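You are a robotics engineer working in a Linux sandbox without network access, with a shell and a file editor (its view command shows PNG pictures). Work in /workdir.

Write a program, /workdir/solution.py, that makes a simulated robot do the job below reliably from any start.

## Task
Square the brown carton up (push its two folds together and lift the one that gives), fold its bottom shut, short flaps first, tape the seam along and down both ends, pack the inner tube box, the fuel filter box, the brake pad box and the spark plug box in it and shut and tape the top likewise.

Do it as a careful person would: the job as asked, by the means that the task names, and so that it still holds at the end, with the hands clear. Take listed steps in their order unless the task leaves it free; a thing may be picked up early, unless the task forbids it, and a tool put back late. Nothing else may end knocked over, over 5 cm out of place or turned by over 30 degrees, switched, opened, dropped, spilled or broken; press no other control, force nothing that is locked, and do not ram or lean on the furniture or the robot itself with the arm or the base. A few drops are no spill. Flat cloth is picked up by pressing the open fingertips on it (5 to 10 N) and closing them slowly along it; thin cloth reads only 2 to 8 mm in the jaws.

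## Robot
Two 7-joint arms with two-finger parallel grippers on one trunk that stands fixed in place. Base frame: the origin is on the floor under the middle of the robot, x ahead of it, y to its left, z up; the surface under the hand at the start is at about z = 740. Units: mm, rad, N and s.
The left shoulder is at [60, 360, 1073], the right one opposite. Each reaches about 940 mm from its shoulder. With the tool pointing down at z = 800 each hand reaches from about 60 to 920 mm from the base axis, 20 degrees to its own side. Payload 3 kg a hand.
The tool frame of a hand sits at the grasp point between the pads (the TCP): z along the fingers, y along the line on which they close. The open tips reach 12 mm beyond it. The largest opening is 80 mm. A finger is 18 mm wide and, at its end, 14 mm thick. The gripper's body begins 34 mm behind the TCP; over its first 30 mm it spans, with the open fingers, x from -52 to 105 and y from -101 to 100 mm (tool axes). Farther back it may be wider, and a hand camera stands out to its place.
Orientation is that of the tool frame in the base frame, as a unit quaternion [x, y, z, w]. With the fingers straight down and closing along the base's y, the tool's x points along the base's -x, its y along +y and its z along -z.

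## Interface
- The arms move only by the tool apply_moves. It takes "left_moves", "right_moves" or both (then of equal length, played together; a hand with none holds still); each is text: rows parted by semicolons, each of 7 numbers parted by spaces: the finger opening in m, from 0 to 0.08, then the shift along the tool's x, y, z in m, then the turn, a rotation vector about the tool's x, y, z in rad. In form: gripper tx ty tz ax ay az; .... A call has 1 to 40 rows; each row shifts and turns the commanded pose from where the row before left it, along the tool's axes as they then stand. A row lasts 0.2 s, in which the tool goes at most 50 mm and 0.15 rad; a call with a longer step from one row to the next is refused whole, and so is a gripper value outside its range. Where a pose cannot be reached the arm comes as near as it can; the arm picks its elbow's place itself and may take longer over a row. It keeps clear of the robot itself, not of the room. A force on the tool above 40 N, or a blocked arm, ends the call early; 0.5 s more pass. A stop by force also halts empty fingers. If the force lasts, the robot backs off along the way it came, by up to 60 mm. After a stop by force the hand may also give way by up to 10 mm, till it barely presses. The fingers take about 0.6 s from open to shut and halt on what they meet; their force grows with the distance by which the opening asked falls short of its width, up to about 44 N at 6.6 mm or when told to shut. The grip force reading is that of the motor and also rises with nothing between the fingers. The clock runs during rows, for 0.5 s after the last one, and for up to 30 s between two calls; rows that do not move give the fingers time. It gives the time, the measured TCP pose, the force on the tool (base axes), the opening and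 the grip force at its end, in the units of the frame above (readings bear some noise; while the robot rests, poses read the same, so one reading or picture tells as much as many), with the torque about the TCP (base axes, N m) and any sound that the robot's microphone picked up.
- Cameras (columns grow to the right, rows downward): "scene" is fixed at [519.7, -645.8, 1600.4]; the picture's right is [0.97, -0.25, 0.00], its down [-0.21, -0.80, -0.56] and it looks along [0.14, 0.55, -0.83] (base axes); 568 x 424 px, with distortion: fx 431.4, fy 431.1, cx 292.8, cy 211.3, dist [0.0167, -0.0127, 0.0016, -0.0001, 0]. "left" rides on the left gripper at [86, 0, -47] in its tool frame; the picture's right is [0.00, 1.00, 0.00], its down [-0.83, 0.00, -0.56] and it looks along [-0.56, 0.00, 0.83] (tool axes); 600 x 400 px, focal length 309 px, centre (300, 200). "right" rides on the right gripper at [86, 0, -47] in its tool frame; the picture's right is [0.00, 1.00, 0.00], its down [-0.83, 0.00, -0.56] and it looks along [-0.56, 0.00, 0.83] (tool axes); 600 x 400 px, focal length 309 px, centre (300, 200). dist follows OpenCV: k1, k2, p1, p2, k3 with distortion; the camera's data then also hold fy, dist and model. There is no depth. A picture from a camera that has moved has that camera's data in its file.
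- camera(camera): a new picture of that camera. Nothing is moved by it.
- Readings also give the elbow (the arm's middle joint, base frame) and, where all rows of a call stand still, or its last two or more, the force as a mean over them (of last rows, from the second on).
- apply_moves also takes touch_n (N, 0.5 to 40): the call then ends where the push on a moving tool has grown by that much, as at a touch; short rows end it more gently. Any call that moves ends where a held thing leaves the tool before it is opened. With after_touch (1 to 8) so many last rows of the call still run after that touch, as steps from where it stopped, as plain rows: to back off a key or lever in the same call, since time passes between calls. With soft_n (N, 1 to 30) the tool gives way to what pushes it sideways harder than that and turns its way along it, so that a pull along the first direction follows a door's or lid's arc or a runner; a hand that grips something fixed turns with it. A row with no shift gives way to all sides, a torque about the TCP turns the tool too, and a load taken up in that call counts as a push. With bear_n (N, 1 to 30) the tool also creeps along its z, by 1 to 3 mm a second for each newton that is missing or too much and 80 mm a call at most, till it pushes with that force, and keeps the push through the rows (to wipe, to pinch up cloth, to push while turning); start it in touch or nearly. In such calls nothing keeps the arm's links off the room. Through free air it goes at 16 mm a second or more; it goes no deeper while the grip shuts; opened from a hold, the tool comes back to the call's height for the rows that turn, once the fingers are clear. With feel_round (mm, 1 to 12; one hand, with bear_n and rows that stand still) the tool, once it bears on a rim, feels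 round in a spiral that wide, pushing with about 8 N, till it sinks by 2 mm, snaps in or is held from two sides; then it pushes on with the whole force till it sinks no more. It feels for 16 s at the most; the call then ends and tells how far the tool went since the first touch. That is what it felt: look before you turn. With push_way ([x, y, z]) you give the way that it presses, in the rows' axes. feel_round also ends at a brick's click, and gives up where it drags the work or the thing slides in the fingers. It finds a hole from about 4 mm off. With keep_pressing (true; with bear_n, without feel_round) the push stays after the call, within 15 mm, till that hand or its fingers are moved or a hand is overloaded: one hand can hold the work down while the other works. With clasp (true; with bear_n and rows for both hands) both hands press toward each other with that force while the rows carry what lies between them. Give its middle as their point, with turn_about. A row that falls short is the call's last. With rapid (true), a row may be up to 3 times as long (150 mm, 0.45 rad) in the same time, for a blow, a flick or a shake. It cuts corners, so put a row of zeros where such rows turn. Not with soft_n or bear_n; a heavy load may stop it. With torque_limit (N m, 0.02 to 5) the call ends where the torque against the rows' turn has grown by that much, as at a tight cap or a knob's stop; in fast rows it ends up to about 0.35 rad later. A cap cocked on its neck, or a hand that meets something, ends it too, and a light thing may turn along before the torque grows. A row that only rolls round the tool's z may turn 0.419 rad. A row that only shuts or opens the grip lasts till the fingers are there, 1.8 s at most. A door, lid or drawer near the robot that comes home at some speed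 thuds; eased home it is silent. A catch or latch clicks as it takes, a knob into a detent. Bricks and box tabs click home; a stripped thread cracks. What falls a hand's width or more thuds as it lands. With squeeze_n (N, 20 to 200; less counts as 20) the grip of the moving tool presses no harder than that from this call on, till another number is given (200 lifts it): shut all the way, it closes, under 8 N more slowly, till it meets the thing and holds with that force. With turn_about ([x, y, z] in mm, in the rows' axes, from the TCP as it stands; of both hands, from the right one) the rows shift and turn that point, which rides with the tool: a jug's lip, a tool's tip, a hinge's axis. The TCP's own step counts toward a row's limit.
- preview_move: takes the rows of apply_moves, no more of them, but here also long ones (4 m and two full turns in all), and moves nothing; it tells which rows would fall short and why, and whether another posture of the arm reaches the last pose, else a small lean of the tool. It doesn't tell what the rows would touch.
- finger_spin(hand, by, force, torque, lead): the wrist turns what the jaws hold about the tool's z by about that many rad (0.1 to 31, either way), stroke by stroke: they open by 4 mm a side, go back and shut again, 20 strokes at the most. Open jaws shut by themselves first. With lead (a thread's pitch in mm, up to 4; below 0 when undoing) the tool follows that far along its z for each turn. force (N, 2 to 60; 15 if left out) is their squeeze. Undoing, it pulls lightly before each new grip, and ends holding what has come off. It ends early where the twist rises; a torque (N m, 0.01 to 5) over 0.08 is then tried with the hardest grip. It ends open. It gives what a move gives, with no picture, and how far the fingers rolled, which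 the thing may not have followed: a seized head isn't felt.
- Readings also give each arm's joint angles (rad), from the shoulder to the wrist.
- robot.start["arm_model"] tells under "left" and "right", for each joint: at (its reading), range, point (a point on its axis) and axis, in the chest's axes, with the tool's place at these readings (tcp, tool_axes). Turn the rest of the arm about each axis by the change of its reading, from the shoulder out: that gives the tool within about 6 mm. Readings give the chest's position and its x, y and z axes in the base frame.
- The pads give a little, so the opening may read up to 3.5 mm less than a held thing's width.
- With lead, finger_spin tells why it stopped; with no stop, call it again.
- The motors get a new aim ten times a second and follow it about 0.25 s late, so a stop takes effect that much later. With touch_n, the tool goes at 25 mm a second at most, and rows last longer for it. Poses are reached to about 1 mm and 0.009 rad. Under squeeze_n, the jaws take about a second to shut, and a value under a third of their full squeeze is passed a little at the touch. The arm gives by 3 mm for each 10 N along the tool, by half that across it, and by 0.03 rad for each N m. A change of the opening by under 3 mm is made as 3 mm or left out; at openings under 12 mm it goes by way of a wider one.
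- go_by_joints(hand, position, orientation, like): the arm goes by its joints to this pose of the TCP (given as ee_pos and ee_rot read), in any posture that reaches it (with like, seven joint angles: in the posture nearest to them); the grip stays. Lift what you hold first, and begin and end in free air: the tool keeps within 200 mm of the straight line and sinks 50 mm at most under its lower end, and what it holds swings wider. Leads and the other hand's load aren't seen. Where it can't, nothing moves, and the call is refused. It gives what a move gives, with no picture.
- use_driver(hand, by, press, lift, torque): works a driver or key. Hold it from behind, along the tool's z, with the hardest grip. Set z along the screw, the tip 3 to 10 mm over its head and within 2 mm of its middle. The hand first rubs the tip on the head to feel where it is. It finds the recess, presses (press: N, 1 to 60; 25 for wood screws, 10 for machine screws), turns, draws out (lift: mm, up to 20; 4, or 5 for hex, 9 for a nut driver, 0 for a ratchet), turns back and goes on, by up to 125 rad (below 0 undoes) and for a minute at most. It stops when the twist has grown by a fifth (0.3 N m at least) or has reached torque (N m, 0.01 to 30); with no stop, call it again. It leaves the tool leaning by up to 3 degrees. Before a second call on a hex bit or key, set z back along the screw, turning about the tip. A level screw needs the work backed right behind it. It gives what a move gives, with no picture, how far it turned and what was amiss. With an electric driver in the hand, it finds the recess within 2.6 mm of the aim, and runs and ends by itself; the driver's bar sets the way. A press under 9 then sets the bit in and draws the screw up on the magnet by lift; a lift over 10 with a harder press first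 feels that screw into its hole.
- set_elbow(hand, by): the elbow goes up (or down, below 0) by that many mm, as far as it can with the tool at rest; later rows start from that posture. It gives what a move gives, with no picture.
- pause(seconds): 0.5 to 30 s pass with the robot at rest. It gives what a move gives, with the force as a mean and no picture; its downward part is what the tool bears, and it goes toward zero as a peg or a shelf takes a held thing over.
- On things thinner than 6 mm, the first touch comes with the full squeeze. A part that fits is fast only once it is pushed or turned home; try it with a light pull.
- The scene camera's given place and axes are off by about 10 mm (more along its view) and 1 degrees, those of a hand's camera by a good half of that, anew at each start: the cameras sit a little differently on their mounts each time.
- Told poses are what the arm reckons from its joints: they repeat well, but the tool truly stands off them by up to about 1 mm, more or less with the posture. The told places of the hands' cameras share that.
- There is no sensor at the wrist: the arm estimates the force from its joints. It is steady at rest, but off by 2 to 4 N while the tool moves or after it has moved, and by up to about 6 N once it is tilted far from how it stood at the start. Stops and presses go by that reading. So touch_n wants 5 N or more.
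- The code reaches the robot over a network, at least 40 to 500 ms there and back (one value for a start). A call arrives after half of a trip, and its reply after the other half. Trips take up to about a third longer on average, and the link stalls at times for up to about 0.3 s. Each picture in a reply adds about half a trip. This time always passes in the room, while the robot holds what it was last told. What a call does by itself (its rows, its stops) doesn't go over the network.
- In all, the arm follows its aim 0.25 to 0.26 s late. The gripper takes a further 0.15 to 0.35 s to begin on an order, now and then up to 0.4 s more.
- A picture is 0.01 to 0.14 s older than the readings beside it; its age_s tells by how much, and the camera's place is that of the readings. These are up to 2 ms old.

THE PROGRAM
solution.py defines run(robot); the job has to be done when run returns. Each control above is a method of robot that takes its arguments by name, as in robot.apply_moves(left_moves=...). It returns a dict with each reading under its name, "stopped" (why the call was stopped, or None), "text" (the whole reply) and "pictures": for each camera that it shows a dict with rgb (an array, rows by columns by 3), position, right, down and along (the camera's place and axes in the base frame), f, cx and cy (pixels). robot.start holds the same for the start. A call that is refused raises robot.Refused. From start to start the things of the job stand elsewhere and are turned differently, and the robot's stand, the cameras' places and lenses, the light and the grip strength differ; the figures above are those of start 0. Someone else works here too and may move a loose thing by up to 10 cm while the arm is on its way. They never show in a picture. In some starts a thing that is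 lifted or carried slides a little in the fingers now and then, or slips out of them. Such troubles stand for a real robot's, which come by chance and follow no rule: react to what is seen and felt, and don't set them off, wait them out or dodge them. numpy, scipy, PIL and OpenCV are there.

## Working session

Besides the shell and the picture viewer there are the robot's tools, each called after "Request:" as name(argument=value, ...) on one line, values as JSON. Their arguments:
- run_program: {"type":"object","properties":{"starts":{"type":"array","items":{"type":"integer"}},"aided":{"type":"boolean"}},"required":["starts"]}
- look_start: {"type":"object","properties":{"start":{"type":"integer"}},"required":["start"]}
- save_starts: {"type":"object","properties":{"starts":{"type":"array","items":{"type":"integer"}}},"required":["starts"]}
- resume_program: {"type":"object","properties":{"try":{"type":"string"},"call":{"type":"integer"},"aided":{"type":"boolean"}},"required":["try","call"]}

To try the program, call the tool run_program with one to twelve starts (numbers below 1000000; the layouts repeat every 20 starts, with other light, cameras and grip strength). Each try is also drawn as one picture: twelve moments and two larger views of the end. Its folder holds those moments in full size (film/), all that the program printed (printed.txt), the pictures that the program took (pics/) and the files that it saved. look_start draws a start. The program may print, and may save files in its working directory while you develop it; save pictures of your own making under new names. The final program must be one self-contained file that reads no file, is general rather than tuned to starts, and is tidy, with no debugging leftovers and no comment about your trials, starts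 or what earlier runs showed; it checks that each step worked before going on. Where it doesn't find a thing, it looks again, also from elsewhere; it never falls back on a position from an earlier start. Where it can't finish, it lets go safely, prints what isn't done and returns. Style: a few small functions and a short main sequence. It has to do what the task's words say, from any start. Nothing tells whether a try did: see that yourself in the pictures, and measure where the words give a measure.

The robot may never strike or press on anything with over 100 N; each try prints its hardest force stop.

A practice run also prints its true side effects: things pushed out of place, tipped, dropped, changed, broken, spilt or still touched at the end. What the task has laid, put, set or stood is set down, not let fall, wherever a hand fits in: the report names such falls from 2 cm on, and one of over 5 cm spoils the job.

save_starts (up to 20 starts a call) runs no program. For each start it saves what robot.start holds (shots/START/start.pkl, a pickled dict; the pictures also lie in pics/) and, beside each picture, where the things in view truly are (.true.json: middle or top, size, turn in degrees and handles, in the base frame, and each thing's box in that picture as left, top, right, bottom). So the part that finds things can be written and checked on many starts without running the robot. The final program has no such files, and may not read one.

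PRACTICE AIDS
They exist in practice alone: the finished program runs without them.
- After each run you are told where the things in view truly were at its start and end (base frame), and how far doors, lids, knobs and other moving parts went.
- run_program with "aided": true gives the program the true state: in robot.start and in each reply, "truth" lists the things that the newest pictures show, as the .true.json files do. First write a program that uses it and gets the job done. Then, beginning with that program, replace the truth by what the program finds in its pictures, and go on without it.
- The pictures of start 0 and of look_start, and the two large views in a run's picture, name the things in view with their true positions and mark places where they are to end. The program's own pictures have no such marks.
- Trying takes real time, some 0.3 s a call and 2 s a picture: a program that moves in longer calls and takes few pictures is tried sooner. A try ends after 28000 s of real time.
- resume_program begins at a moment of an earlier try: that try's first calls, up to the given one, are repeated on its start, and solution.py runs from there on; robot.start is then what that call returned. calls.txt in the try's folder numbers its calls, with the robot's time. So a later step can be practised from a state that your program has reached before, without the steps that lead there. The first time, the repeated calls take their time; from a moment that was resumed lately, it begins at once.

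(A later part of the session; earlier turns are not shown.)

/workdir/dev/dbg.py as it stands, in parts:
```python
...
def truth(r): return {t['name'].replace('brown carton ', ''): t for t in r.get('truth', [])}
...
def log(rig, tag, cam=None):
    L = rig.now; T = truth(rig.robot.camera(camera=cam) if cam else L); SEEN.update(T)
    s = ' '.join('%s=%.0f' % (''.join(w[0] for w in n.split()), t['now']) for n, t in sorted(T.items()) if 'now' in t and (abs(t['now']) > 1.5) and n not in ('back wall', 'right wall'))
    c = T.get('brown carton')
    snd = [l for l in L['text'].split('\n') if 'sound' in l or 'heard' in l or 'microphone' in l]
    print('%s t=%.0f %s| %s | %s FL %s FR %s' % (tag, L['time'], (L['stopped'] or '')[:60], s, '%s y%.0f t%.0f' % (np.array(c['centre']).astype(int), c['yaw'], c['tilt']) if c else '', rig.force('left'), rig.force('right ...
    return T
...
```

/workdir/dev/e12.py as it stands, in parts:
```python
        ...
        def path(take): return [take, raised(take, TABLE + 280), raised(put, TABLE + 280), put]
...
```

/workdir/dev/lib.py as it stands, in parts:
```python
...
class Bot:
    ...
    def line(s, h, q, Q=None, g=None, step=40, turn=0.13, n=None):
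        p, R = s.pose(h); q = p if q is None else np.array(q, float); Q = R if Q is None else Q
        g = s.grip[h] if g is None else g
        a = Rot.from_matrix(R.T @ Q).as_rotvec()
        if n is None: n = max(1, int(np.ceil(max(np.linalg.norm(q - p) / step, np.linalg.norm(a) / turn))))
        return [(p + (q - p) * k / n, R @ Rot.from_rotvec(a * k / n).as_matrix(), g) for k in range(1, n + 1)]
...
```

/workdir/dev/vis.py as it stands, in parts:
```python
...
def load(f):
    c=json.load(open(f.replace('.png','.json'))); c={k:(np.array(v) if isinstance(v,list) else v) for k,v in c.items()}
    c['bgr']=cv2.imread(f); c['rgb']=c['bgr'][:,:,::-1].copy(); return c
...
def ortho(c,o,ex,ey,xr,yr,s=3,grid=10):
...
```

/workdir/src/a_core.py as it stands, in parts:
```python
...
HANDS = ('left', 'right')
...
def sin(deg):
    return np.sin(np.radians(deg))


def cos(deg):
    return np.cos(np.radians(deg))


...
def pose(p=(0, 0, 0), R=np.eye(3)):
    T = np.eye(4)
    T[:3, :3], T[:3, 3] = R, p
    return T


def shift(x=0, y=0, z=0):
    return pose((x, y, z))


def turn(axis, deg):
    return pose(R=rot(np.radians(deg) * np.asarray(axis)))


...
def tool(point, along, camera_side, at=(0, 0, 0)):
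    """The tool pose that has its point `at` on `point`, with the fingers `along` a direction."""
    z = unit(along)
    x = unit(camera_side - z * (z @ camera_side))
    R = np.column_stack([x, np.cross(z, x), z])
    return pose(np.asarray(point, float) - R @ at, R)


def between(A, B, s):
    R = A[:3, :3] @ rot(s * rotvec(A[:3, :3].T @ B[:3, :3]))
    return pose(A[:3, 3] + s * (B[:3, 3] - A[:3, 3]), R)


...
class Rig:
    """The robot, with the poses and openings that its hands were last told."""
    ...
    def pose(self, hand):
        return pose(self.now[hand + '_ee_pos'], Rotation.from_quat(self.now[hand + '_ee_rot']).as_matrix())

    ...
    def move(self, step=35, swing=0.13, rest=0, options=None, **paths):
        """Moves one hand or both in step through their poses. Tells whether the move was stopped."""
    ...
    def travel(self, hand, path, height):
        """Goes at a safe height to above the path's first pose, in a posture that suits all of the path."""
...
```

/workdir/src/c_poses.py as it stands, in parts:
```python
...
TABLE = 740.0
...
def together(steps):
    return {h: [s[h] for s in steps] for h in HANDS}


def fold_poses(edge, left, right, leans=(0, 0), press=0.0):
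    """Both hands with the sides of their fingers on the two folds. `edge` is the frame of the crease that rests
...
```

```bash
cd /workdir && for f in dbg off vis e4 e10 e11 e12 e13 e14 e15; do echo "#### $f"; cat dev/$f.py; done; cat build.sh last.sh mont.py
```

```text
#### dbg

# ---------------------------------------------------------------- dev only
np.set_printoptions(precision=1, suppress=True, linewidth=200)
def truth(r): return {t['name'].replace('brown carton ', ''): t for t in r.get('truth', [])}
SEEN = {}
def log(rig, tag, cam=None):
    L = rig.now; T = truth(rig.robot.camera(camera=cam) if cam else L); SEEN.update(T)
    s = ' '.join('%s=%.0f' % (''.join(w[0] for w in n.split()), t['now']) for n, t in sorted(T.items()) if 'now' in t and (abs(t['now']) > 1.5) and n not in ('back wall', 'right wall'))
    c = T.get('brown carton')
    snd = [l for l in L['text'].split('\n') if 'sound' in l or 'heard' in l or 'microphone' in l]
    print('%s t=%.0f %s| %s | %s FL %s FR %s' % (tag, L['time'], (L['stopped'] or '')[:60], s, '%s y%.0f t%.0f' % (np.array(c['centre']).astype(int), c['yaw'], c['tilt']) if c else '', rig.force('left'), rig.force('right')), *snd)
    return T
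def peek(rig, hand, eye, target, height=TABLE + 250, floor=TABLE + 75):
    ahead = unit(np.subtract(target, eye)); a = unit(np.cross(ahead, (0.3, 0.9, 0.1))); best = None
    for roll in range(0, 360, 30):
        up = rot(np.radians(roll) * ahead) @ a
        T = tool(eye, ahead * cos(34) - up * sin(34), -ahead * sin(34) - up * cos(34), at=(86, 0, -47))
        low = apply(T, [(0, 50, 12), (0, -50, 12), (0, 102, -34), (0, -102, -34), (-52, 0, -46)])[:, 2].min()
        if low < floor: continue
        q, e = rig.arm[hand].best_posture([raised(T, height), T], rig.joints(hand), 6)
        if e > 0.1 and (best is None or min(e, .4) + low / 1000 > best[0]): best = min(e, .4) + low / 1000, T
    if best is None: print('no view', eye); return
    rig.travel(hand, [best[1]], height); rig.move(**{hand: best[1]}); return rig.robot.camera(camera=hand)
def true_place(rig):
    c = truth(rig.robot.camera(camera='scene'))['brown carton']
    return pose((*c['centre'][:2], TABLE)) @ turn(Z, (c['yaw'] + 45) % 90 - 45) @ shift(y=-76.75)
#### off
import glob, pickle, time
for f in sorted(glob.glob('/workdir/src/*.py')): exec(open(f).read())
np.set_printoptions(precision=2, suppress=True, linewidth=220)
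def start(n): return pickle.load(open(f'/workdir/shots/{n}/start.pkl', 'rb'))
S0 = start(0); ARM = {h: Arm(S0, h) for h in HANDS}
Q0 = {h: np.array(S0[h + '_joint angles']) for h in HANDS}
def best(h, path, tries=20):
    arm = ARM[h]; rng = np.random.default_rng(0); found = []; b = (-9, None, None)
    for seed in rng.uniform([-1.2, -0.3, -1.2, 1, -2, 0.2, -3.6], [1.2, 1.2, 1.2, 2.8, 2, 2.5, 2], (tries, 7)):
        q = arm.solve(path[0], seed)
        if q is not None and all(np.abs(q - o).max() > 0.25 for o in found):
            found.append(q); e, q1 = arm.follow(q, path[1:])
            if e > b[0]: b = (e, q, q1)
    return b
#### vis
import json, cv2, numpy as np
def load(f):
    c=json.load(open(f.replace('.png','.json'))); c={k:(np.array(v) if isinstance(v,list) else v) for k,v in c.items()}
    c['bgr']=cv2.imread(f); c['rgb']=c['bgr'][:,:,::-1].copy(); return c
def proj(c,P):
    d=np.asarray(P,float)-c['position']; z=d@c['along']; x=d@c['right']/z; y=d@c['down']/z
    if 'dist' in c:
        k1,k2,p1,p2,k3=c['dist']; r2=x*x+y*y; k=1+k1*r2+k2*r2*r2+k3*r2**3
        x,y=x*k+2*p1*x*y+p2*(r2+2*x*x), y*k+p1*(r2+2*y*y)+2*p2*x*y
    return np.stack([c['cx']+c['f']*x,c['cy']+c.get('fy',c['f'])*y],-1)
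def ortho(c,o,ex,ey,xr,yr,s=3,grid=10):
    xs=np.arange(xr[0],xr[1],1/s); ys=np.arange(yr[1],yr[0],-1/s)
    P=np.array(o,float)+xs[None,:,None]*np.array(ex,float)+ys[:,None,None]*np.array(ey,float)
    uv=proj(c,P).astype(np.float32)
    im=cv2.remap(c['bgr'],uv[...,0]-0.5,uv[...,1]-0.5,cv2.INTER_CUBIC)
    if grid:
        ov=im.copy()
        for x in range(int(np.ceil(xr[0]/grid)*grid),int(xr[1]),grid):
            u=int((x-xr[0])*s); cv2.line(ov,(u,0),(u,im.shape[0]),(255,255,255) if x%(grid*5) else (0,255,255),1)
        for y in range(int(np.ceil(yr[0]/grid)*grid),int(yr[1]),grid):
            v=int((yr[1]-y)*s); cv2.line(ov,(0,v),(im.shape[1],v),(255,255,255) if y%(grid*5) else (0,255,255),1)
        im=cv2.addWeighted(im,0.75,ov,0.25,0)
        for x in range(int(np.ceil(xr[0]/grid)*grid),int(xr[1]),grid):
            if x%(grid*5)==0: cv2.putText(im,str(x),(int((x-xr[0])*s),12),0,0.45,(0,255,255),1)
        for y in range(int(np.ceil(yr[0]/grid)*grid),int(yr[1]),grid):
            if y%(grid*5)==0: cv2.putText(im,str(y),(0,int((yr[1]-y)*s)),0,0.45,(0,255,255),1)
    return im
#### e4
def square(rig, edge):
    def flat(press, lift):
        return {h: shift(z=lift + {'left': 1, 'right': 3}[h] + 0) @ T for h, T in fold_poses(edge, 0, 0, {'left': 0, 'right': 0}, press).items()}
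    def arc(a):
        lean = np.clip((a - 30) * 0.4, 0, 32)
        return fold_poses(edge, a / 2, a / 2, {'left': lean, 'right': lean}, max(0, 14 - a / 2.5))
    rig.jaw.update(left=40, right=40)
    for h in HANDS: rig.travel(h, [flat(-8, 0)[h], arc(60)[h], arc(135)[h]], TABLE + 200)
    rig.move(**together([flat(-8, 20), flat(-8, 0)])); log(rig, 'down')
    rig.move(step=4, **together([flat(*p) for p in ((6, 0), (6, 0), (6, 6), (6, 6), (13, 6), (15, 8))])); log(rig, 'push')
    rig.move(step=8, **together([arc(a) for a in (12, 20, 30, 45, 60, 75, 90, 105, 120, 128, 133)])); log(rig, 'open')
    rig.move(step=8, **together([fold_poses(edge, le, ri, {'left': ll, 'right': lr}) for le, ri, ll, lr in ((60, 55, 32, 32), (62, 36, 32, 28), (65, 24, 32, 20), (68, 16, 32, 20))]))
    rig.move(step=5, right=shift(y=-48, z=24) @ rig.aim['right']); log(rig, 'right off')
    rig.move(step=5, left=shift(y=36, z=18) @ rig.aim['left']); log(rig, 'free', 'scene')

def run(robot):
    rig = Rig(robot)
    c = truth(robot.start)['brown carton']
    edge = pose((*c['centre'][:2], TABLE)) @ turn(Z, c['yaw'] + 90) @ shift(y=-105)
    square(rig, edge)
    base = edge @ shift(y=-76)
    def K(a, lift, dy=0): return base @ shift(y=dy, z=108.5 * cos(a) + 130.5 * sin(a) + lift) @ turn(Y, a)
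    def H(K, sq): return clasp_poses(K, (0, 38), sq)
    rig.jaw.update(left=44, right=44)
    way = [K(0, 0), K(0, 12)] + [K(a, 12, a) for a in range(10, 91, 10)] + [K(90, 2, 90)]
    for h in HANDS:
        rig.move(**{h: raised(shift(y=SIDE[h] * 60) @ rig.aim[h], TABLE + 280)})
        rig.travel(h, [H(way[0], -75)[h]] + [H(k, 4)[h] for k in way], TABLE + 280)
    rig.move(**H(way[0], -75)); log(rig, 'beside')
    rig.move(step=10, **H(way[0], -3)); log(rig, 'near')
    rig.move(step=3, **H(way[0], 4)); log(rig, 'squeeze')
    for k in way[1:]:
        rig.move(step=15, swing=0.08, **H(k, 4)); log(rig, 'turn')
    for sq in (0, -4, -10, -20, -50):
        rig.move(step=4, **H(K(90, 0, 90), sq)); log(rig, 'off %d' % sq)
    for h in HANDS: rig.move(**{h: raised(shift(y=SIDE[h] * 60) @ rig.aim[h], TABLE + 380)})
    log(rig, 'free', 'scene')
    print(rig.joints('left'), rig.joints('right'))
#### e10
HELD = shift(-42, -17, -2) @ tool((0, 0, 0), -Z, -X)
def cp(middle, spot, squeeze, lean, rise=14):
    top = X * sin(lean) + Z * cos(lean)
    return {h: middle @ tool((spot[0], s * (SHORT / 2 + CARD - squeeze), spot[1]), -s * Y * cos(rise) - top * sin(rise),
                             top, at=(9, 0, 12)) for h, s in SIDE.items()}
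def flip(rig, here, there, h0, h1, spot, lean):
    def K(a, lift): return between(here, there, a / 90) @ shift(z=h0 * cos(a) + h1 * sin(a) + lift) @ turn(Y, a)
    def H(K, sq): return cp(K, spot, sq, lean)
    way = [K(0, 12)] + [K(a, 12) for a in range(10, 91, 10)] + [K(90, 1)]
    rig.jaw.update(left=44, right=44)
    for h in HANDS: rig.travel(h, [H(K(0, 0), -30)[h]] + [H(k, 4)[h] for k in way], TABLE + 300)
    rig.move(**H(K(0, 0), -30)); log(rig, 'beside')
    rig.move(step=10, **H(K(0, 0), -2)); rig.move(step=3, **H(K(0, 0), 4)); log(rig, 'squeeze')
    rig.move(step=15, swing=0.08, options={'clasp': True, 'bear_n': 14}, **together([H(k, 4) for k in way])); log(rig, 'turned')
    rig.move(step=5, **together([H(K(90, 1), sq) for sq in (-4, -25)])); log(rig, 'off')
    rig.move(**{h: raised(rig.aim[h], TABLE + 300) for h in HANDS}); log(rig, 'up', 'scene')
def run(robot):
    rig = Rig(robot); rig.jaw.update(right=0, left=80)
    gun = pose((673, -565, 769)) @ turn(Z, 20)
    rig.travel('right', [shift(z=100) @ gun @ HELD, gun @ HELD], TABLE + 300)
    rig.move(right=shift(z=20) @ gun @ HELD); rig.move(step=6, right=shift(z=1) @ gun @ HELD); log(rig, 'gun down')
    rig.grip(right=60); rig.move(right=shift(z=250) @ gun @ HELD)
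    W = pose((580, -235, TABLE))
    flip(rig, true_place(rig), W, 130.5, 108.5, (-30, 20), -58)
    flip(rig, true_place(rig), W, 108.5, 59, (-30, 55), -75)
    print(true_place(rig))
#### e11
HELD = shift(-42, -17, -2) @ tool((0, 0, 0), -Z, -X)
def cp(middle, spot, squeeze, lean, rise=14):
    top = X * sin(lean) + Z * cos(lean)
    return {h: middle @ tool((spot[0], s * (SHORT / 2 + CARD - squeeze), spot[1]), -s * Y * cos(rise) - top * sin(rise),
                             top, at=(9, 0, 12)) for h, s in SIDE.items()}
def flip(rig, here, there, h0, h1, spot, lean):
    def K(a, lift): return between(here, there, a / 90) @ shift(z=h0 * cos(a) + h1 * sin(a) + lift) @ turn(Y, a)
    def H(K, sq): return cp(K, spot, sq, lean)
    way = [K(0, 12)] + [K(a, 12) for a in range(10, 91, 10)] + [K(90, 1)]
    rig.jaw.update(left=44, right=44)
    for h in HANDS: rig.travel(h, [H(K(0, 0), -30)[h]] + [H(k, 4)[h] for k in way], TABLE + 300)
    rig.move(**H(K(0, 0), -30)); log(rig, 'beside')
    rig.move(step=10, **H(K(0, 0), -2)); rig.move(step=3, **H(K(0, 0), 4)); log(rig, 'squeeze')
    rig.move(step=15, swing=0.08, options={'clasp': True, 'bear_n': 14}, **together([H(k, 4) for k in way])); log(rig, 'turned')
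    rig.move(step=5, **together([H(K(90, 1), sq) for sq in (-4, -25)])); log(rig, 'off')
    rig.move(**{h: raised(rig.aim[h], TABLE + 300) for h in HANDS}); log(rig, 'up', 'scene')

ITEMS = [((749, 35), 157, (105, 50, 44)), ((789, 131), 7, (75, 42, 40)), ((557, 145), -106, (80, 52, 22)), ((561, 24), 146, (88, 28, 26))]
def spread(rig, C):
    def S(a, r=58, lean=15, up=0):
        return {h: C @ tool((0, s * (75 + r * sin(a)), 112.5 + r * cos(a) + up), -Z * cos(lean) - s * Y * sin(lean), s * Y, at=(9, 0, 12)) for h, s in SIDE.items()}
    rig.jaw.update(left=60, right=60)
    for h in HANDS: rig.travel(h, [S(-8, up=50)[h], S(-8)[h], S(90)[h]], TABLE + 260)
    rig.move(**S(-8)); log(rig, 'in')
    rig.move(step=15, **together([S(a, 58, 15 if a < 30 else 5) for a in list(range(0, 111, 10)) + [90, 70, 50, 35]] + [S(35, up=90)])); log(rig, 'spread', 'scene')
def run(robot):
    rig = Rig(robot)
    flip(rig, true_place(rig), pose((550, -215, TABLE)), 108.5, 59, (-30, 55), -75)
    spread(rig, true_place(rig))
    C = true_place(rig)
    rig.travel('right', [tool((480, -560, TABLE + 300), -Z, -X)], TABLE + 300)
    for k, tilt, inset, x, y in ((0, 30, (10, 8), 25, -15), (1, 0, (30, 0), 12, 35), (2, 0, (25, 2), 15, -15), (3, 0, (30, 2), 15, 35)):
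        xy, yaw, size = ITEMS[k]
        put = C @ tool((x, y, 81), -Z, -X)
        grip = tool((-size[0] / 2 + inset[0], 0, size[2] - inset[1]), X * sin(tilt) - Z * cos(tilt), X)
        ways = [pose((*xy, TABLE)) @ turn(Z, yaw + k) @ grip for k in (0, 180)]
        def path(take): return [take, raised(take, TABLE + 150), raised(shift(y=180) @ put, TABLE + 240), raised(put, TABLE + 240), put]
        es = [rig.arm['left'].best_posture(path(T), rig.joints('left'), 12)[1] for T in ways]; print(es)
        take = ways[np.argmax(es)]
        rig.jaw['left'] = min(80, size[1] + 26)
        try: rig.travel('left', path(take), TABLE + 220)
        except Trouble as e: print(e); continue
        rig.move(left=shift(z=30) @ take); rig.move(step=12, left=take)
        rig.grip(20, left=0); print(rig.width('left'), rig.now['left_grasp_force'])
        rig.move(left=path(take)[1:-1] + [shift(z=60) @ put]); log(rig, 'over')
        for dz in (30, 15, 6, 0):
            rig.move(step=8, left=shift(z=dz) @ put); T = log(rig, 'down %d' % dz)
        print([(n, t['centre']) for n, t in T.items() if 'box' in n], rig.pose('left')[2, 3] - TABLE)
        rig.grip(left=size[1] + 12); T = log(rig, 'open')
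        rig.move(left=raised(put, TABLE + 240)); T = log(rig, 'up', 'left')
        print([(n, t['centre']) for n, t in T.items() if 'box' in n])
        rig.move(left=path(take)[2])
#### e12
ITEMS = [((749, 35), 157, (105, 50, 44)), ((789, 131), 7, (75, 42, 40)), ((557, 145), -106, (80, 52, 22)), ((561, 24), 146, (88, 28, 26))]
def run(robot):
    rig = Rig(robot)
    C = true_place(rig)
    rig.travel('right', [tool((480, -560, TABLE + 300), -Z, -X)], TABLE + 300)
    for k, tilt, inset, x, y in ((0, 24, (14, 7), 27, -22), (1, 35, (9, 5), 15, 26), (2, 0, (25, 2), 20, -20), (3, 0, (30, 2), 18, 28)):
        xy, yaw, size = ITEMS[k]
        put = C @ tool((x, y, 81), -Z, -X)
        grip = tool((-size[0] / 2 + inset[0], 0, size[2] - inset[1]), X * sin(tilt) - Z * cos(tilt), X)
        ways = [pose((*xy, TABLE)) @ turn(Z, yaw + k) @ grip for k in (0, 180)]
        def path(take): return [take, raised(take, TABLE + 280), raised(put, TABLE + 280), put]
        es = [rig.arm['left'].best_posture([raised(T, TABLE + 280)] + path(T), rig.joints('left'), 16)[1] for T in ways]; print(es)
        take = ways[np.argmax(es)]
        rig.jaw['left'] = min(80, size[1] + 26)
        try: rig.travel('left', path(take), TABLE + 280)
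        except Trouble as e: print(e); continue
        rig.move(left=shift(z=30) @ take); rig.move(step=12, left=take)
        rig.grip(20, left=0); print(rig.width('left'), rig.now['left_grasp_force'])
        rig.move(left=path(take)[1:-1] + [shift(z=60) @ put]); log(rig, 'over')
        for dz in (30, 15, 6, 0):
            rig.move(step=8, left=shift(z=dz) @ put); T = log(rig, 'down %d' % dz)
        print([(n, t['centre'], t['tilt']) for n, t in T.items() if 'box' in n], rig.pose('left')[2, 3] - TABLE)
        rig.grip(left=size[1] + 10); T = log(rig, 'open')
        rig.move(left=raised(put, TABLE + 280)); T = log(rig, 'up', 'left')
        print([(n, t['centre'], t['tilt']) for n, t in T.items() if 'box' in n])
#### e13
def long_pose(F, s, angle, r, lean, x=0):
    out = s * Y
    along, face = Z * cos(angle) - out * sin(angle), out * cos(angle) + Z * sin(angle)
    return F @ tool(x * X + 75 * out + r * along + CARD * face, -Z * cos(lean) - out * sin(lean), out, at=(-9, 0, 12))
def run(robot):
    rig = Rig(robot)
    F = true_place(rig) @ shift(z=112.5)
    def S(angle, r, lean=15, up=0):
        return {h: F @ shift(z=up) @ flap_pose(np.array([-s * 105, 0, -3.5]), -s * X, s * (Y * cos(15) - X * sin(15)), angle, r, lean) for h, s in SIDE.items()}
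    rig.jaw.update(left=80, right=80)
    arc = [S(*a) for a in ((-15, 58), (0, 58), (20, 56), (40, 52), (60, 48), (90, 42), (112, 42, 12))]
    for h in HANDS: rig.travel(h, [S(-15, 58, up=60)[h]] + [a[h] for a in arc], TABLE + 280)
    rig.move(**arc[0]); log(rig, 'beside')
    rig.move(step=12, **together(arc[1:])); log(rig, 'fold')
    rig.move(step=15, **together([S(90, 42), S(55, 48), S(45, 50, up=40)])); log(rig, 'back', 'scene')
    def hold(z): return F @ tool((0, 45, z), -Z, Y, at=(0, 0, 12))
    R = [long_pose(F, -1, *a, x=35) for a in ((-70, 90, 30), (-74, 64, 30), (-56, 58, 30), (-35, 58, 25), (-15, 58, 20), (0, 58, 20), (20, 56, 20), (40, 52, 25), (60, 48, 30), (75, 46, 30), (92, 46, 30))]
    rig.jaw.update(right=40)
    rig.travel('right', R, TABLE + 240)
    rig.move(left=[raised(rig.aim['left'], TABLE + 210), hold(80)])
    for z in (45, 25, 10, 3, 0, -2):
        rig.move(step=12, left=hold(z)); log(rig, 'hold %d' % z)
    for k, T in enumerate(R):
        rig.move(step=15, right=T); log(rig, 'right %d' % k)
    rig.move(left=[hold(60), shift(y=100) @ hold(100)]); log(rig, 'left off', 'scene')
    L = [long_pose(F, 1, *a, x=-10) for a in ((-70, 90, 30), (-74, 64, 30), (-56, 58, 30), (-35, 58, 25), (-15, 58, 20), (0, 58, 20), (20, 56, 20), (40, 52, 25), (60, 48, 30), (75, 46, 30), (92, 46, 30), (60, 48, 30), (30, 56, 25))]
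    rig.jaw.update(left=40)
    rig.travel('left', L, TABLE + 240)
    for k, T in enumerate(L):
        rig.move(step=15, left=T); log(rig, 'left %d' % k)
    def both(z, lean=25): return F @ shift(-80, 0, 3.5 + z) @ turn(Y, -lean) @ tool((0, 0, 0), -Z, -X, at=(9, 0, 12))
    rig.jaw.update(left=80)
    rig.move(left=shift(y=40, z=80) @ rig.aim['left'])
    rig.move(left=[shift(-40, 90, 0) @ both(110), both(80)])
    for z in (45, 20, 5, 0, -5, -10):
        rig.move(step=12, left=both(z)); log(rig, 'both %d' % z)
    rig.move(right=shift(y=-60, z=80) @ rig.aim['right']); log(rig, 'right off', 'scene')
#### e14
HELD = shift(-42, -17, -2) @ tool((0, 0, 0), -Z, -X)
def gun_pose(F, x, z, psi):
    return F @ shift(x, 0, z) @ turn(Y, -psi) @ pose(R=np.column_stack([-Z, X, -Y])) @ shift(-141.5, 48, 0) @ HELD
def run(robot):
    rig = Rig(robot)
    F = pose((538.3, -215, 852.5)) @ turn(Z, 1)
    def both(z, lean=25): return F @ shift(-80, 0, 3.5 + z) @ turn(Y, -lean) @ tool((0, 0, 0), -Z, -X, at=(9, 0, 12))
    def side(z, x=20): return F @ shift(z=z) @ flap_pose(np.array([x, 75, 0]), Y, -X, 90, 17, 42)
    rig.aim['left'] = shift(z=-5) @ rig.aim['left']; rig.jaw['left'] = 80
    gun = pose((673, -565, 769)) @ turn(Z, 20)
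    rig.jaw['right'] = 60
    rig.travel('right', [shift(z=60) @ gun @ HELD, gun @ HELD], TABLE + 280)
    rig.move(right=shift(z=40) @ gun @ HELD); rig.move(step=15, right=gun @ HELD); robot.camera(camera='right')
    rig.grip(200, right=0); print(rig.width('right'), rig.now['right_grasp_force'])
    rig.move(step=15, right=shift(z=80) @ gun @ HELD); log(rig, 'lifted', 'right')
    way = [gun_pose(F, 150, -58, 4), gun_pose(F, 120, 15, 4), gun_pose(F, -120, 15, 2), gun_pose(F, -120, -50, 52), gun_pose(F, -125, -50, 38)]
    rig.travel('right', [shift(y=-100) @ way[0]] + way, TABLE + 300)
    rig.move(right=[shift(y=-100) @ way[0], way[0]]); T = log(rig, 'gun at start', 'right')
    def G(x, z, psi, tag='', step=8, cam=None):
        rig.move(step=step, right=gun_pose(F, x, z, psi)); T = truth(rig.now); g = T.get('blue tape gun'); s = ''
        if g:
            N = rig.pose('right') @ inv(HELD); h = apply(inv(N), g['handles'][0]) - apply(inv(N), g['centre'])
            tw = np.degrees(np.arctan2(-h[1], -h[0]) - np.arctan2(18.3, 92.9))
            s = 'twist %.1f' % tw
        print(tag, '%d %d %d' % (x, z, psi), s, rig.force('right'), [l for l in rig.now['text'].split('\n') if 'heard' in l], ' '.join('%s=%.0f' % (''.join(w[0] for w in n.split()), t['now']) for n, t in sorted(T.items()) if 'top flap' in n))
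    robot.camera(camera='scene')
    for x, z in ((124, -58), (119, -58), (116.5, -58), (116.5, -40), (116.5, -20), (116.5, -4), (116, 4), (112, 9), (105, 11), (80, 11), (50, 11)): G(x, z, 3, 'far')
    rig.move(left=[shift(z=40) @ rig.aim['left'], shift(y=120, z=60) @ rig.aim['left']]); log(rig, 'left off', 'scene')
    rig.move(left=[shift(y=60, z=50) @ side(0), side(15)]); rig.move(step=5, left=side(-8)); log(rig, 'side')
    for x in (0, -50, -92): G(x, 11, 2, 'top', 12)
    G(-102, 14, 2, 'end'); G(-102, 16, 25, 'lean'); G(-104, 15, 52, 'lean')
    for x, z in ((-115, 13), (-123, 7), (-128, 0), (-128, -14), (-123, -16), (-120, -18), (-119, -25), (-119, -40), (-119, -58)): G(x, z, 52, 'round')
    for psi in (46, 40): G(-119, -58, psi, 'cut')
    for x in (-135, -170): G(x, -58, 40, 'away')
    G(-170, 30, 40, 'up')
    rig.move(left=shift(y=60, z=90) @ rig.aim['left'])
    rig.move(right=shift(y=-200, z=30) @ rig.aim['right']); robot.pause(seconds=3); log(rig, 'free', 'scene')
    peek(rig, 'left', apply(F, (190, 120, 90)), apply(F, (108, 0, -30)), TABLE + 300)
    peek(rig, 'left', apply(F, (-220, 100, 90)), apply(F, (-108, 0, -30)), TABLE + 300)
#### e15
import pickle
def survey_poses():
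    return [{'left': tool((580, -40, TABLE + 380), (-sin(15), 0, -cos(15)), -X), 'right': tool((560, -420, TABLE + 380), (-sin(15), 0, -cos(15)), -X)},
            {'left': tool((600, 70, TABLE + 330), (0, sin(18), -cos(18)), Y), 'right': tool((600, -530, TABLE + 330), (0, -sin(18), -cos(18)), -Y)},
            {'left': tool((560, -60, TABLE + 190), -Z, Y - 0.5 * X), 'right': tool((560, -440, TABLE + 190), -Z, -Y - 0.5 * X)}]
def run(robot):
    rig = Rig(robot); out = []; T = truth(robot.start)
    for P in survey_poses():
        rig.move(48, **P); print('%.1f' % min(rig.arm[h].ease(rig.joints(h)) for h in HANDS), end=' ')
        for h in HANDS:
            r = robot.camera(camera=h); T.update(truth(r))
            out.append(dict(r['pictures'][h], hand=h, tool=rig.pose(h), truth=truth(r)))
    pickle.dump({'pics': out, 'truth': T}, open('survey.pkl', 'wb'))
#!/bin/bash
# build.sh [experiment]: solution.py = src/*.py (+ dev/dbg.py + experiment)
cd /workdir
if [ -n "$1" ]; then cat src/*.py dev/dbg.py dev/$1.py > solution.py; else cat src/*.py > solution.py; fi
python3 -m py_compile solution.py
#!/bin/bash
R=$(ls -d /workdir/runs/* | tail -1); echo $R; cut -c1-${W:-260} $R/printed.txt
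import sys, cv2, numpy as np
def mont(files, out, cols=2, scale=1.0, label=True):
    ims=[]
    for f in files:
        im=cv2.imread(f)
        if scale!=1: im=cv2.resize(im,None,fx=scale,fy=scale,interpolation=cv2.INTER_AREA if scale<1 else cv2.INTER_CUBIC)
        if label: cv2.putText(im,'/'.join(f.split('/')[-3:])[-34:],(3,12),0,0.4,(0,255,255),1)
        ims.append(im)
    h=max(i.shape[0] for i in ims); w=max(i.shape[1] for i in ims)
    rows=(len(ims)+cols-1)//cols
    M=np.zeros((rows*h,cols*w,3),np.uint8)
    for k,i in enumerate(ims):
        M[(k//cols)*h:(k//cols)*h+i.shape[0],(k%cols)*w:(k%cols)*w+i.shape[1]]=i
    cv2.imwrite(out,M)
if __name__=='__main__':
    mont(sys.argv[4:],sys.argv[1],int(sys.argv[2]),float(sys.argv[3]))
```

View /workdir/start0/pics/000_scene.png

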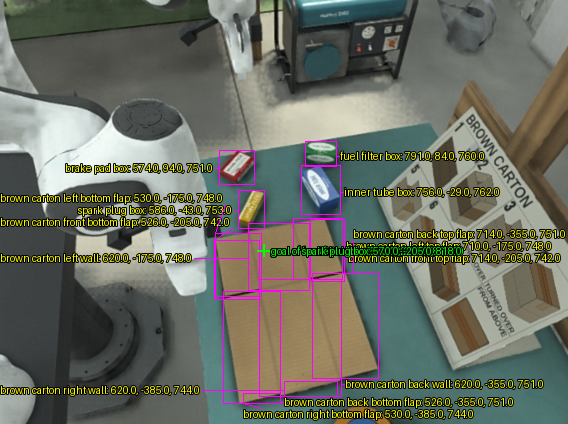

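```bash
cd /workdir && ls shots/0 shots/0/pics && python3 -c "
import json,glob
for f in sorted(glob.glob('shots/0/pics/*.true.json')):
    d=json.load(open(f)); print(f, type(d));
    for t in (d if isinstance(d,list) else d['things']): print('  ',{k:v for k,v in t.items() if k!='box'})
    break
" | cut -c1-330; cat dev/m3.py; ls v | head -50
```

```text
shots/0:
pics
start.pkl

shots/0/pics:
000_left.json
000_left.png
000_left.true.json
000_right.json
000_right.png
000_right.true.json
000_scene.json
000_scene.png
000_scene.true.json
shots/0/pics/000_left.true.json <class 'dict'>
   {'name': 'brown carton', 'centre': [620.0, -205.0, 742.0], 'size': [210.0, 111.0, 4.0], 'yaw': -90.0, 'tilt': 0, 'foot_top_z': [740.0, 743.0]}
   {'name': 'inner tube box', 'centre': [756.0, -29.0, 762.0], 'size': [105.0, 50.0, 44.0], 'yaw': 101.0, 'tilt': 0, 'foot_top_z': [740.0, 784.0]}
   {'name': 'brown carton inside', 'top': [570.0, -205.0, 818.0], 'size': [198.0, 138.0], 'yaw': -90.0}
   {'name': 'fuel filter box', 'centre': [791.0, 84.0, 760.0], 'size': [75.0, 42.0, 40.0], 'yaw': -21.0, 'tilt': 0, 'foot_top_z': [740.0, 780.0]}
   {'name': 'brake pad box', 'centre': [574.0, 94.0, 751.0], 'size': [80.0, 52.0, 22.0], 'yaw': 46.0, 'tilt': 0, 'foot_top_z': [740.0, 762.0]}
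   {'name': 'spark plug box', 'centre': [586.0, -43.0, 753.0], 'size': [88.0, 28.0, 26.0], 'yaw': 57.0, 'tilt': 0, 'foot_top_z': [740.0, 766.0]}
   {'name': 'brown carton front bottom flap', 'centre': [526.0, -205.0, 742.0], 'handles': [[496.0, -171.0, 742.0]], 'moves': 'turns', 'axis': [0.0, 1.0, 0.0], 'pivot': [564.0, -205.0, 742.0], 'now': 0.0, 'shut_open': [90.0, 0.0]}
   {'name': 'brown carton left bottom flap', 'centre': [530.0, -175.0, 748.0], 'handles': [[500.0, -199.0, 749.0]], 'moves': 'turns', 'axis': [0.0, -1.0, 0.03], 'pivot': [568.0, -175.0, 748.0], 'now': 0.0, 'shut_open': [90.0, 0.0]}
   {'name': 'brown carton back bottom flap', 'centre': [526.0, -355.0, 751.0], 'handles': [[496.0, -389.0, 751.0]], 'moves': 'turns', 'axis': [0.0, -1.0, 0.0], 'pivot': [564.0, -355.0, 751.0], 'now': 0.0, 'shut_open': [90.0, 0.0]}
   {'name': 'brown carton right bottom flap', 'centre': [530.0, -385.0, 744.0], 'handles': [[500.0, -361.0, 744.0]], 'moves': 'turns', 'axis': [0.0, 1.0, -0.03], 'pivot': [568.0, -385.0, 744.0], 'now': -0.0, 'shut_open': [90.0, 0.0]}
   {'name': 'brown carton left wall', 'centre': [620.0, -175.0, 748.0], 'moves': 'turns', 'axis': [-1.0, 0.0, 0.0], 'pivot': [620.0, -250.0, 749.0], 'now': 2.0, 'shut_open': [90.0, 0.0]}
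   {'name': 'brown carton back wall', 'centre': [620.0, -355.0, 751.0], 'moves': 'turns', 'axis': [-1.0, 0.0, 0.0], 'pivot': [620.0, -460.0, 749.0], 'now': 178.0, 'shut_open': [90.0, 0.0]}
   {'name': 'brown carton right wall', 'centre': [620.0, -385.0, 744.0], 'moves': 'turns', 'axis': [-1.0, 0.0, 0.0], 'pivot': [620.0, -310.0, 743.0], 'now': 2.0, 'shut_open': [90.0, 0.0]}
   {'name': 'brown carton left top flap', 'centre': [710.0, -175.0, 748.0], 'handles': [[740.0, -175.0, 748.0]], 'moves': 'turns', 'axis': [0.0, 1.0, -0.03], 'pivot': [672.0, -175.0, 748.0], 'now': 0.0, 'shut_open': [90.0, 0.0]}
   {'name': 'brown carton front top flap', 'centre': [714.0, -205.0, 742.0], 'handles': [[744.0, -205.0, 742.0]], 'moves': 'turns', 'axis': [0.0, -1.0, 0.0], 'pivot': [676.0, -205.0, 742.0], 'now': 0.0, 'shut_open': [90.0, 0.0]}
   {'name': 'brown carton back top flap', 'centre': [714.0, -355.0, 751.0], 'handles': [[744.0, -355.0, 751.0]], 'moves': 'turns', 'axis': [0.0, 1.0, 0.0], 'pivot': [676.0, -355.0, 751.0], 'now': 0.0, 'shut_open': [90.0, 0.0]}
exec(open('/workdir/dev/off.py').read())
C=pose((548,-212,TABLE))@turn(Z,-2)
for h in HANDS:
  for k in (0,180):
    for cam in (1,-1):
      for pc in (1,-1):
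        put=C@tool((-pc*12,-20,81),-Z,pc*X)
        take=pose((749,35,TABLE))@turn(Z,157+k)@tool((-44,0,38),X*sin(25)-Z*cos(25),cam*X)
        p=[take,raised(take,TABLE+150),raised(put,TABLE+240),put]
        print(h,k,cam,pc,['%.2f'%best(h,q,10)[0] for q in ([p[0]],p[:2],p[2:],p)])
a.png
b.png
m0.txt
m1.txt
m15.txt
m30.txt
m45.txt
```

Request:
save_starts(starts=[0])

```text
shots/0: start.pkl, pics/000_scene.true.json, pics/000_right.true.json, pics/000_left.true.json
```

```bash
cd /workdir && cat > dev/lay.py <<'E'
import json, glob, pickle, numpy as np
def layout(n):
    T = {}
    for f in glob.glob(f'/workdir/shots/{n}/pics/*.true.json'):
        for t in json.load(open(f))['things']: T[t['name']] = t
    for f in glob.glob(f'/workdir/runs/*_start{n+20}/survey.pkl'):
        for k, t in pickle.load(open(f, 'rb'))['truth'].items(): T.setdefault(t['name'], t)
    return T
if __name__ == '__main__':
    for n in range(20):
        T = layout(n); s = '%2d' % n
        for k in ('brown carton', 'inner tube box', 'fuel filter box', 'brake pad box', 'spark plug box', 'blue tape gun'):
            t = T.get(k); s += ' | %4d %4d %4d' % (*t['centre'][:2], t['yaw']) if t else ' |       -       '
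        print(s, [k for k in T if 'carton' not in k and 'box' not in k and 'gun' not in k])
    print(T.get('blue tape gun'))
E
python3 dev/lay.py
```

```text
 0 |  620 -205  -90 |  756  -29  101 |  791   84  -21 |  574   94   46 |  586  -43   57 |  644 -586   10 []
 1 |  636 -125  -59 |  682   72  164 |  777  184   27 |  548  164   -5 |  489   73   83 |  661 -525   30 []
 2 |  527  -66  -93 |  639  152   21 |  365  144  107 |  503  235   24 |  467  138  -35 |  554 -452    0 ['leaflet']
 3 |  577 -319  -90 |  779 -122  -40 |  542  -20 -177 |  653 -117   27 |  763   21  177 |  649 -647    0 []
 4 |  601 -184  -85 |  624  131  -30 |  740  121  -82 |  500   89  144 |  480  -20   87 |  765 -559   -6 []
 5 |  517  -75  -78 |  607  112 -155 |  492  211   97 |  426  116   -5 |  665  220 -109 |  537 -477   -3 ['leaflet']
 6 |  714 -114  -87 |  866   85  176 |  720  100 -127 |  622   67    5 |  524  110  -86 |  741 -516  -17 []
 7 |  570 -105  -90 |  735   93   92 |  600  110   -1 |  640  206  -86 |  414  139  104 |  594 -486   10 ['leaflet']
 8 |  569 -190  -59 |  816   94   85 |  615  119  -64 |  497  138  109 |  685   23  -12 |  669 -520   22 []
 9 |  643 -219 -112 |  664  -17   33 |  734   89  160 |  603  100 -180 |  540  -21 -165 |  708 -596  -13 ['leaflet']
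10 |  620 -205  -90 |  700  -20   -1 |  735   79   42 |  497   11  -62 |  633  127   -4 |  644 -586   10 []
11 |  638 -264  -91 |  611  -56  -63 |  752  -12  -83 |  481   16   33 |  504  -85 -136 |  658 -611   22 []
12 |  626 -163  -88 |  749   35  157 |  789  131    7 |  557  145 -106 |  561   24  146 |  673 -565   20 []
13 |  653 -113 -104 |  439  186 -142 |  673   94   19 |  552  185   64 |  451   54  -61 |  630 -457    5 []
14 |  645 -213  -78 |  742  -41  -15 |  592   31  165 |  691   73  -71 |  567  -56 -166 |       -        []
15 |  489 -167  -92 |  646   38  -24 |  334  -54  -93 |  456   28    3 |  322   76  -84 |  490 -554   24 []
16 |  617 -190  -85 |  651   13  -57 |  792   56  -23 |  494   59   91 |  462  -93  -87 |       -        []
17 |  626 -211 -115 |  744   17 -138 |  727  128  -89 |  518  109  -81 |  623   77  177 |  677 -539   32 []
18 |  615 -246 -108 |  657  -48    0 |  575   88  -90 |  457   29  -13 |  536  -63 -166 |  602 -591   -2 []
19 |  443 -140  -85 |  587   81   37 |  709   84  158 |  472  186  -71 |  416   82  135 |       -        []
None
```

```bash
cd /workdir && cat > dev/v4.py <<'E'
import sys; sys.path.insert(0,'/workdir/dev')
from vis import *
ims=[]
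for n in range(20):
    c=load(f'/workdir/shots/{n}/pics/000_scene.png')
    im=ortho(c,(0,0,740),(0,-1,0),(1,0,0),(-400,800),(200,1100),s=0.33,grid=0)
    for x in range(300,1100,100): cv2.line(im,(0,int((1100-x)*.33)),(6,int((1100-x)*.33)),(0,255,255),1)
    for y in range(-300,800,100): cv2.line(im,(int((y+400)*.33),im.shape[0]-6),(int((y+400)*.33),im.shape[0]),(0,255,255),1 if y else 3)
    cv2.putText(im,str(n),(10,20),0,0.6,(0,255,255),2); ims.append(im)
M=np.vstack([np.hstack(ims[i*4:i*4+4]) for i in range(5)]); cv2.imwrite('/workdir/v/a.png',M); print(M.shape)
E
python3 dev/v4.py
```

```text
(1485, 1584, 3)
```

View /workdir/v/a.png

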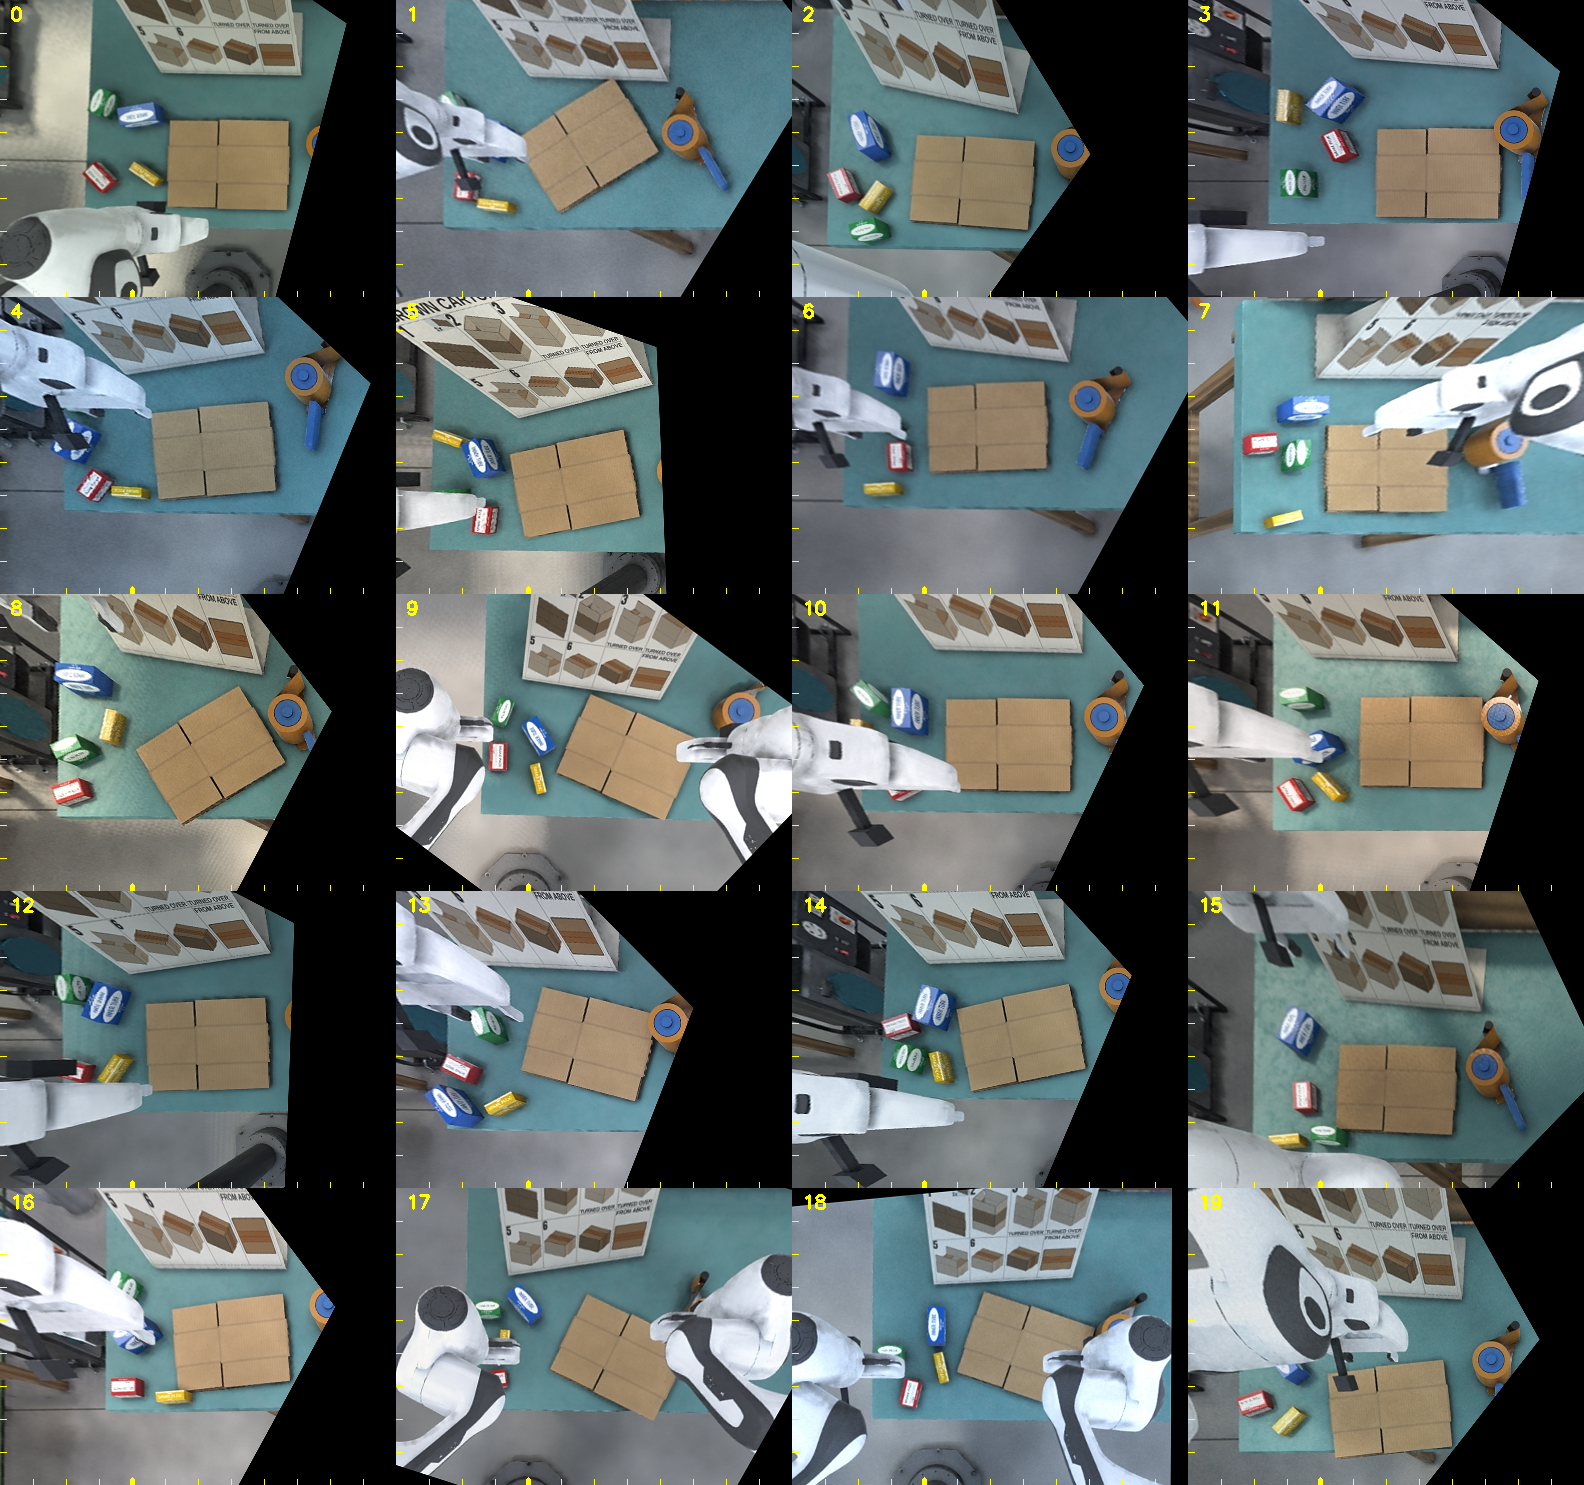

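```bash
cd /workdir && cat > dev/e16.py <<'E'
def true_edge(rig, cam='scene'):
    c = truth(rig.robot.camera(camera=cam)); c = c.get('brown carton')
    return pose((*c['centre'][:2], TABLE)) @ turn(Z, c['yaw'] + 90) @ shift(y=-105)
def show(T): return '(%.0f %.0f yaw %.1f)' % (T[0, 3], T[1, 3], np.degrees(np.arctan2(T[1, 0], T[0, 0])))
def run(robot):
    rig = Rig(robot)
    edge = true_edge(rig); print(show(edge))
    def press(edge, z):
        return {'left': edge @ tool((0, 165, z), -Z * cos(15) - Y * sin(15), Y, at=(-9, 0, 12)), 'right': edge @ tool((0, -80, z), -Z, -Y, at=(0, 0, 12))}
    there = shift(-25, 35) @ edge @ turn(Z, 8); print('want', show(there))
    rig.jaw.update(left=40, right=40)
    for h in HANDS: rig.travel(h, [press(edge, 10)[h]], TABLE + 200)
    rig.move(**press(edge, 30)); rig.move(step=6, **press(edge, 9)); log(rig, 'down')
    rig.move(step=6, swing=0.03, rest=2, options={'bear_n': 6}, **together([press(edge, 9)] * 5 + [press(there, 9)])); log(rig, 'dragged')
    print([rig.pose(h)[2, 3] - TABLE for h in HANDS])
    rig.move(**press(there, 80)); edge = true_edge(rig); print('got', show(edge))
    def flat(p, lift): return {h: shift(z=lift + {'left': 1, 'right': 3}[h]) @ T for h, T in fold_poses(edge, 0, 0, (0, 0), p).items()}
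    rig.move(**together([flat(-8, 70), flat(-8, 20)])); rig.move(step=8, **flat(-8, 0)); log(rig, 'down')
    rig.move(step=4, **together([flat(*p) for p in ((6, 0), (6, 0), (6, 6), (6, 6), (13, 6), (15, 8))])); log(rig, 'push')
    W = pose((545, -230, TABLE)); goal = W @ shift(y=76)
    def arc(a, E): return fold_poses(E, a / 2, a / 2, [np.clip(0.4 * a - 12, 0, 32)] * 2, max(0, 14 - a / 2.5))
    angles = (12, 20, 30, 45, 60, 75, 90, 105, 120, 128, 133)
    way = [arc(a, between(edge, goal, (1 - cos(a / 2)) / (1 - cos(66.5)))) for a in angles]
    rig.move(step=8, **together(way)); log(rig, 'open', 'scene')
    rig.move(step=8, **together([fold_poses(goal, le, ri, (32, lr)) for le, ri, lr in ((60, 55, 32), (62, 36, 28), (65, 24, 20), (68, 16, 20))]))
    rig.move(step=5, right=shift(y=-48, z=24) @ rig.aim['right']); log(rig, 'right off')
    rig.move(step=5, left=shift(y=36, z=18) @ rig.aim['left']); T = log(rig, 'free', 'scene')
    print(T['right wall'], show(goal))
E
./build.sh e16
```

```text
(no output)
```

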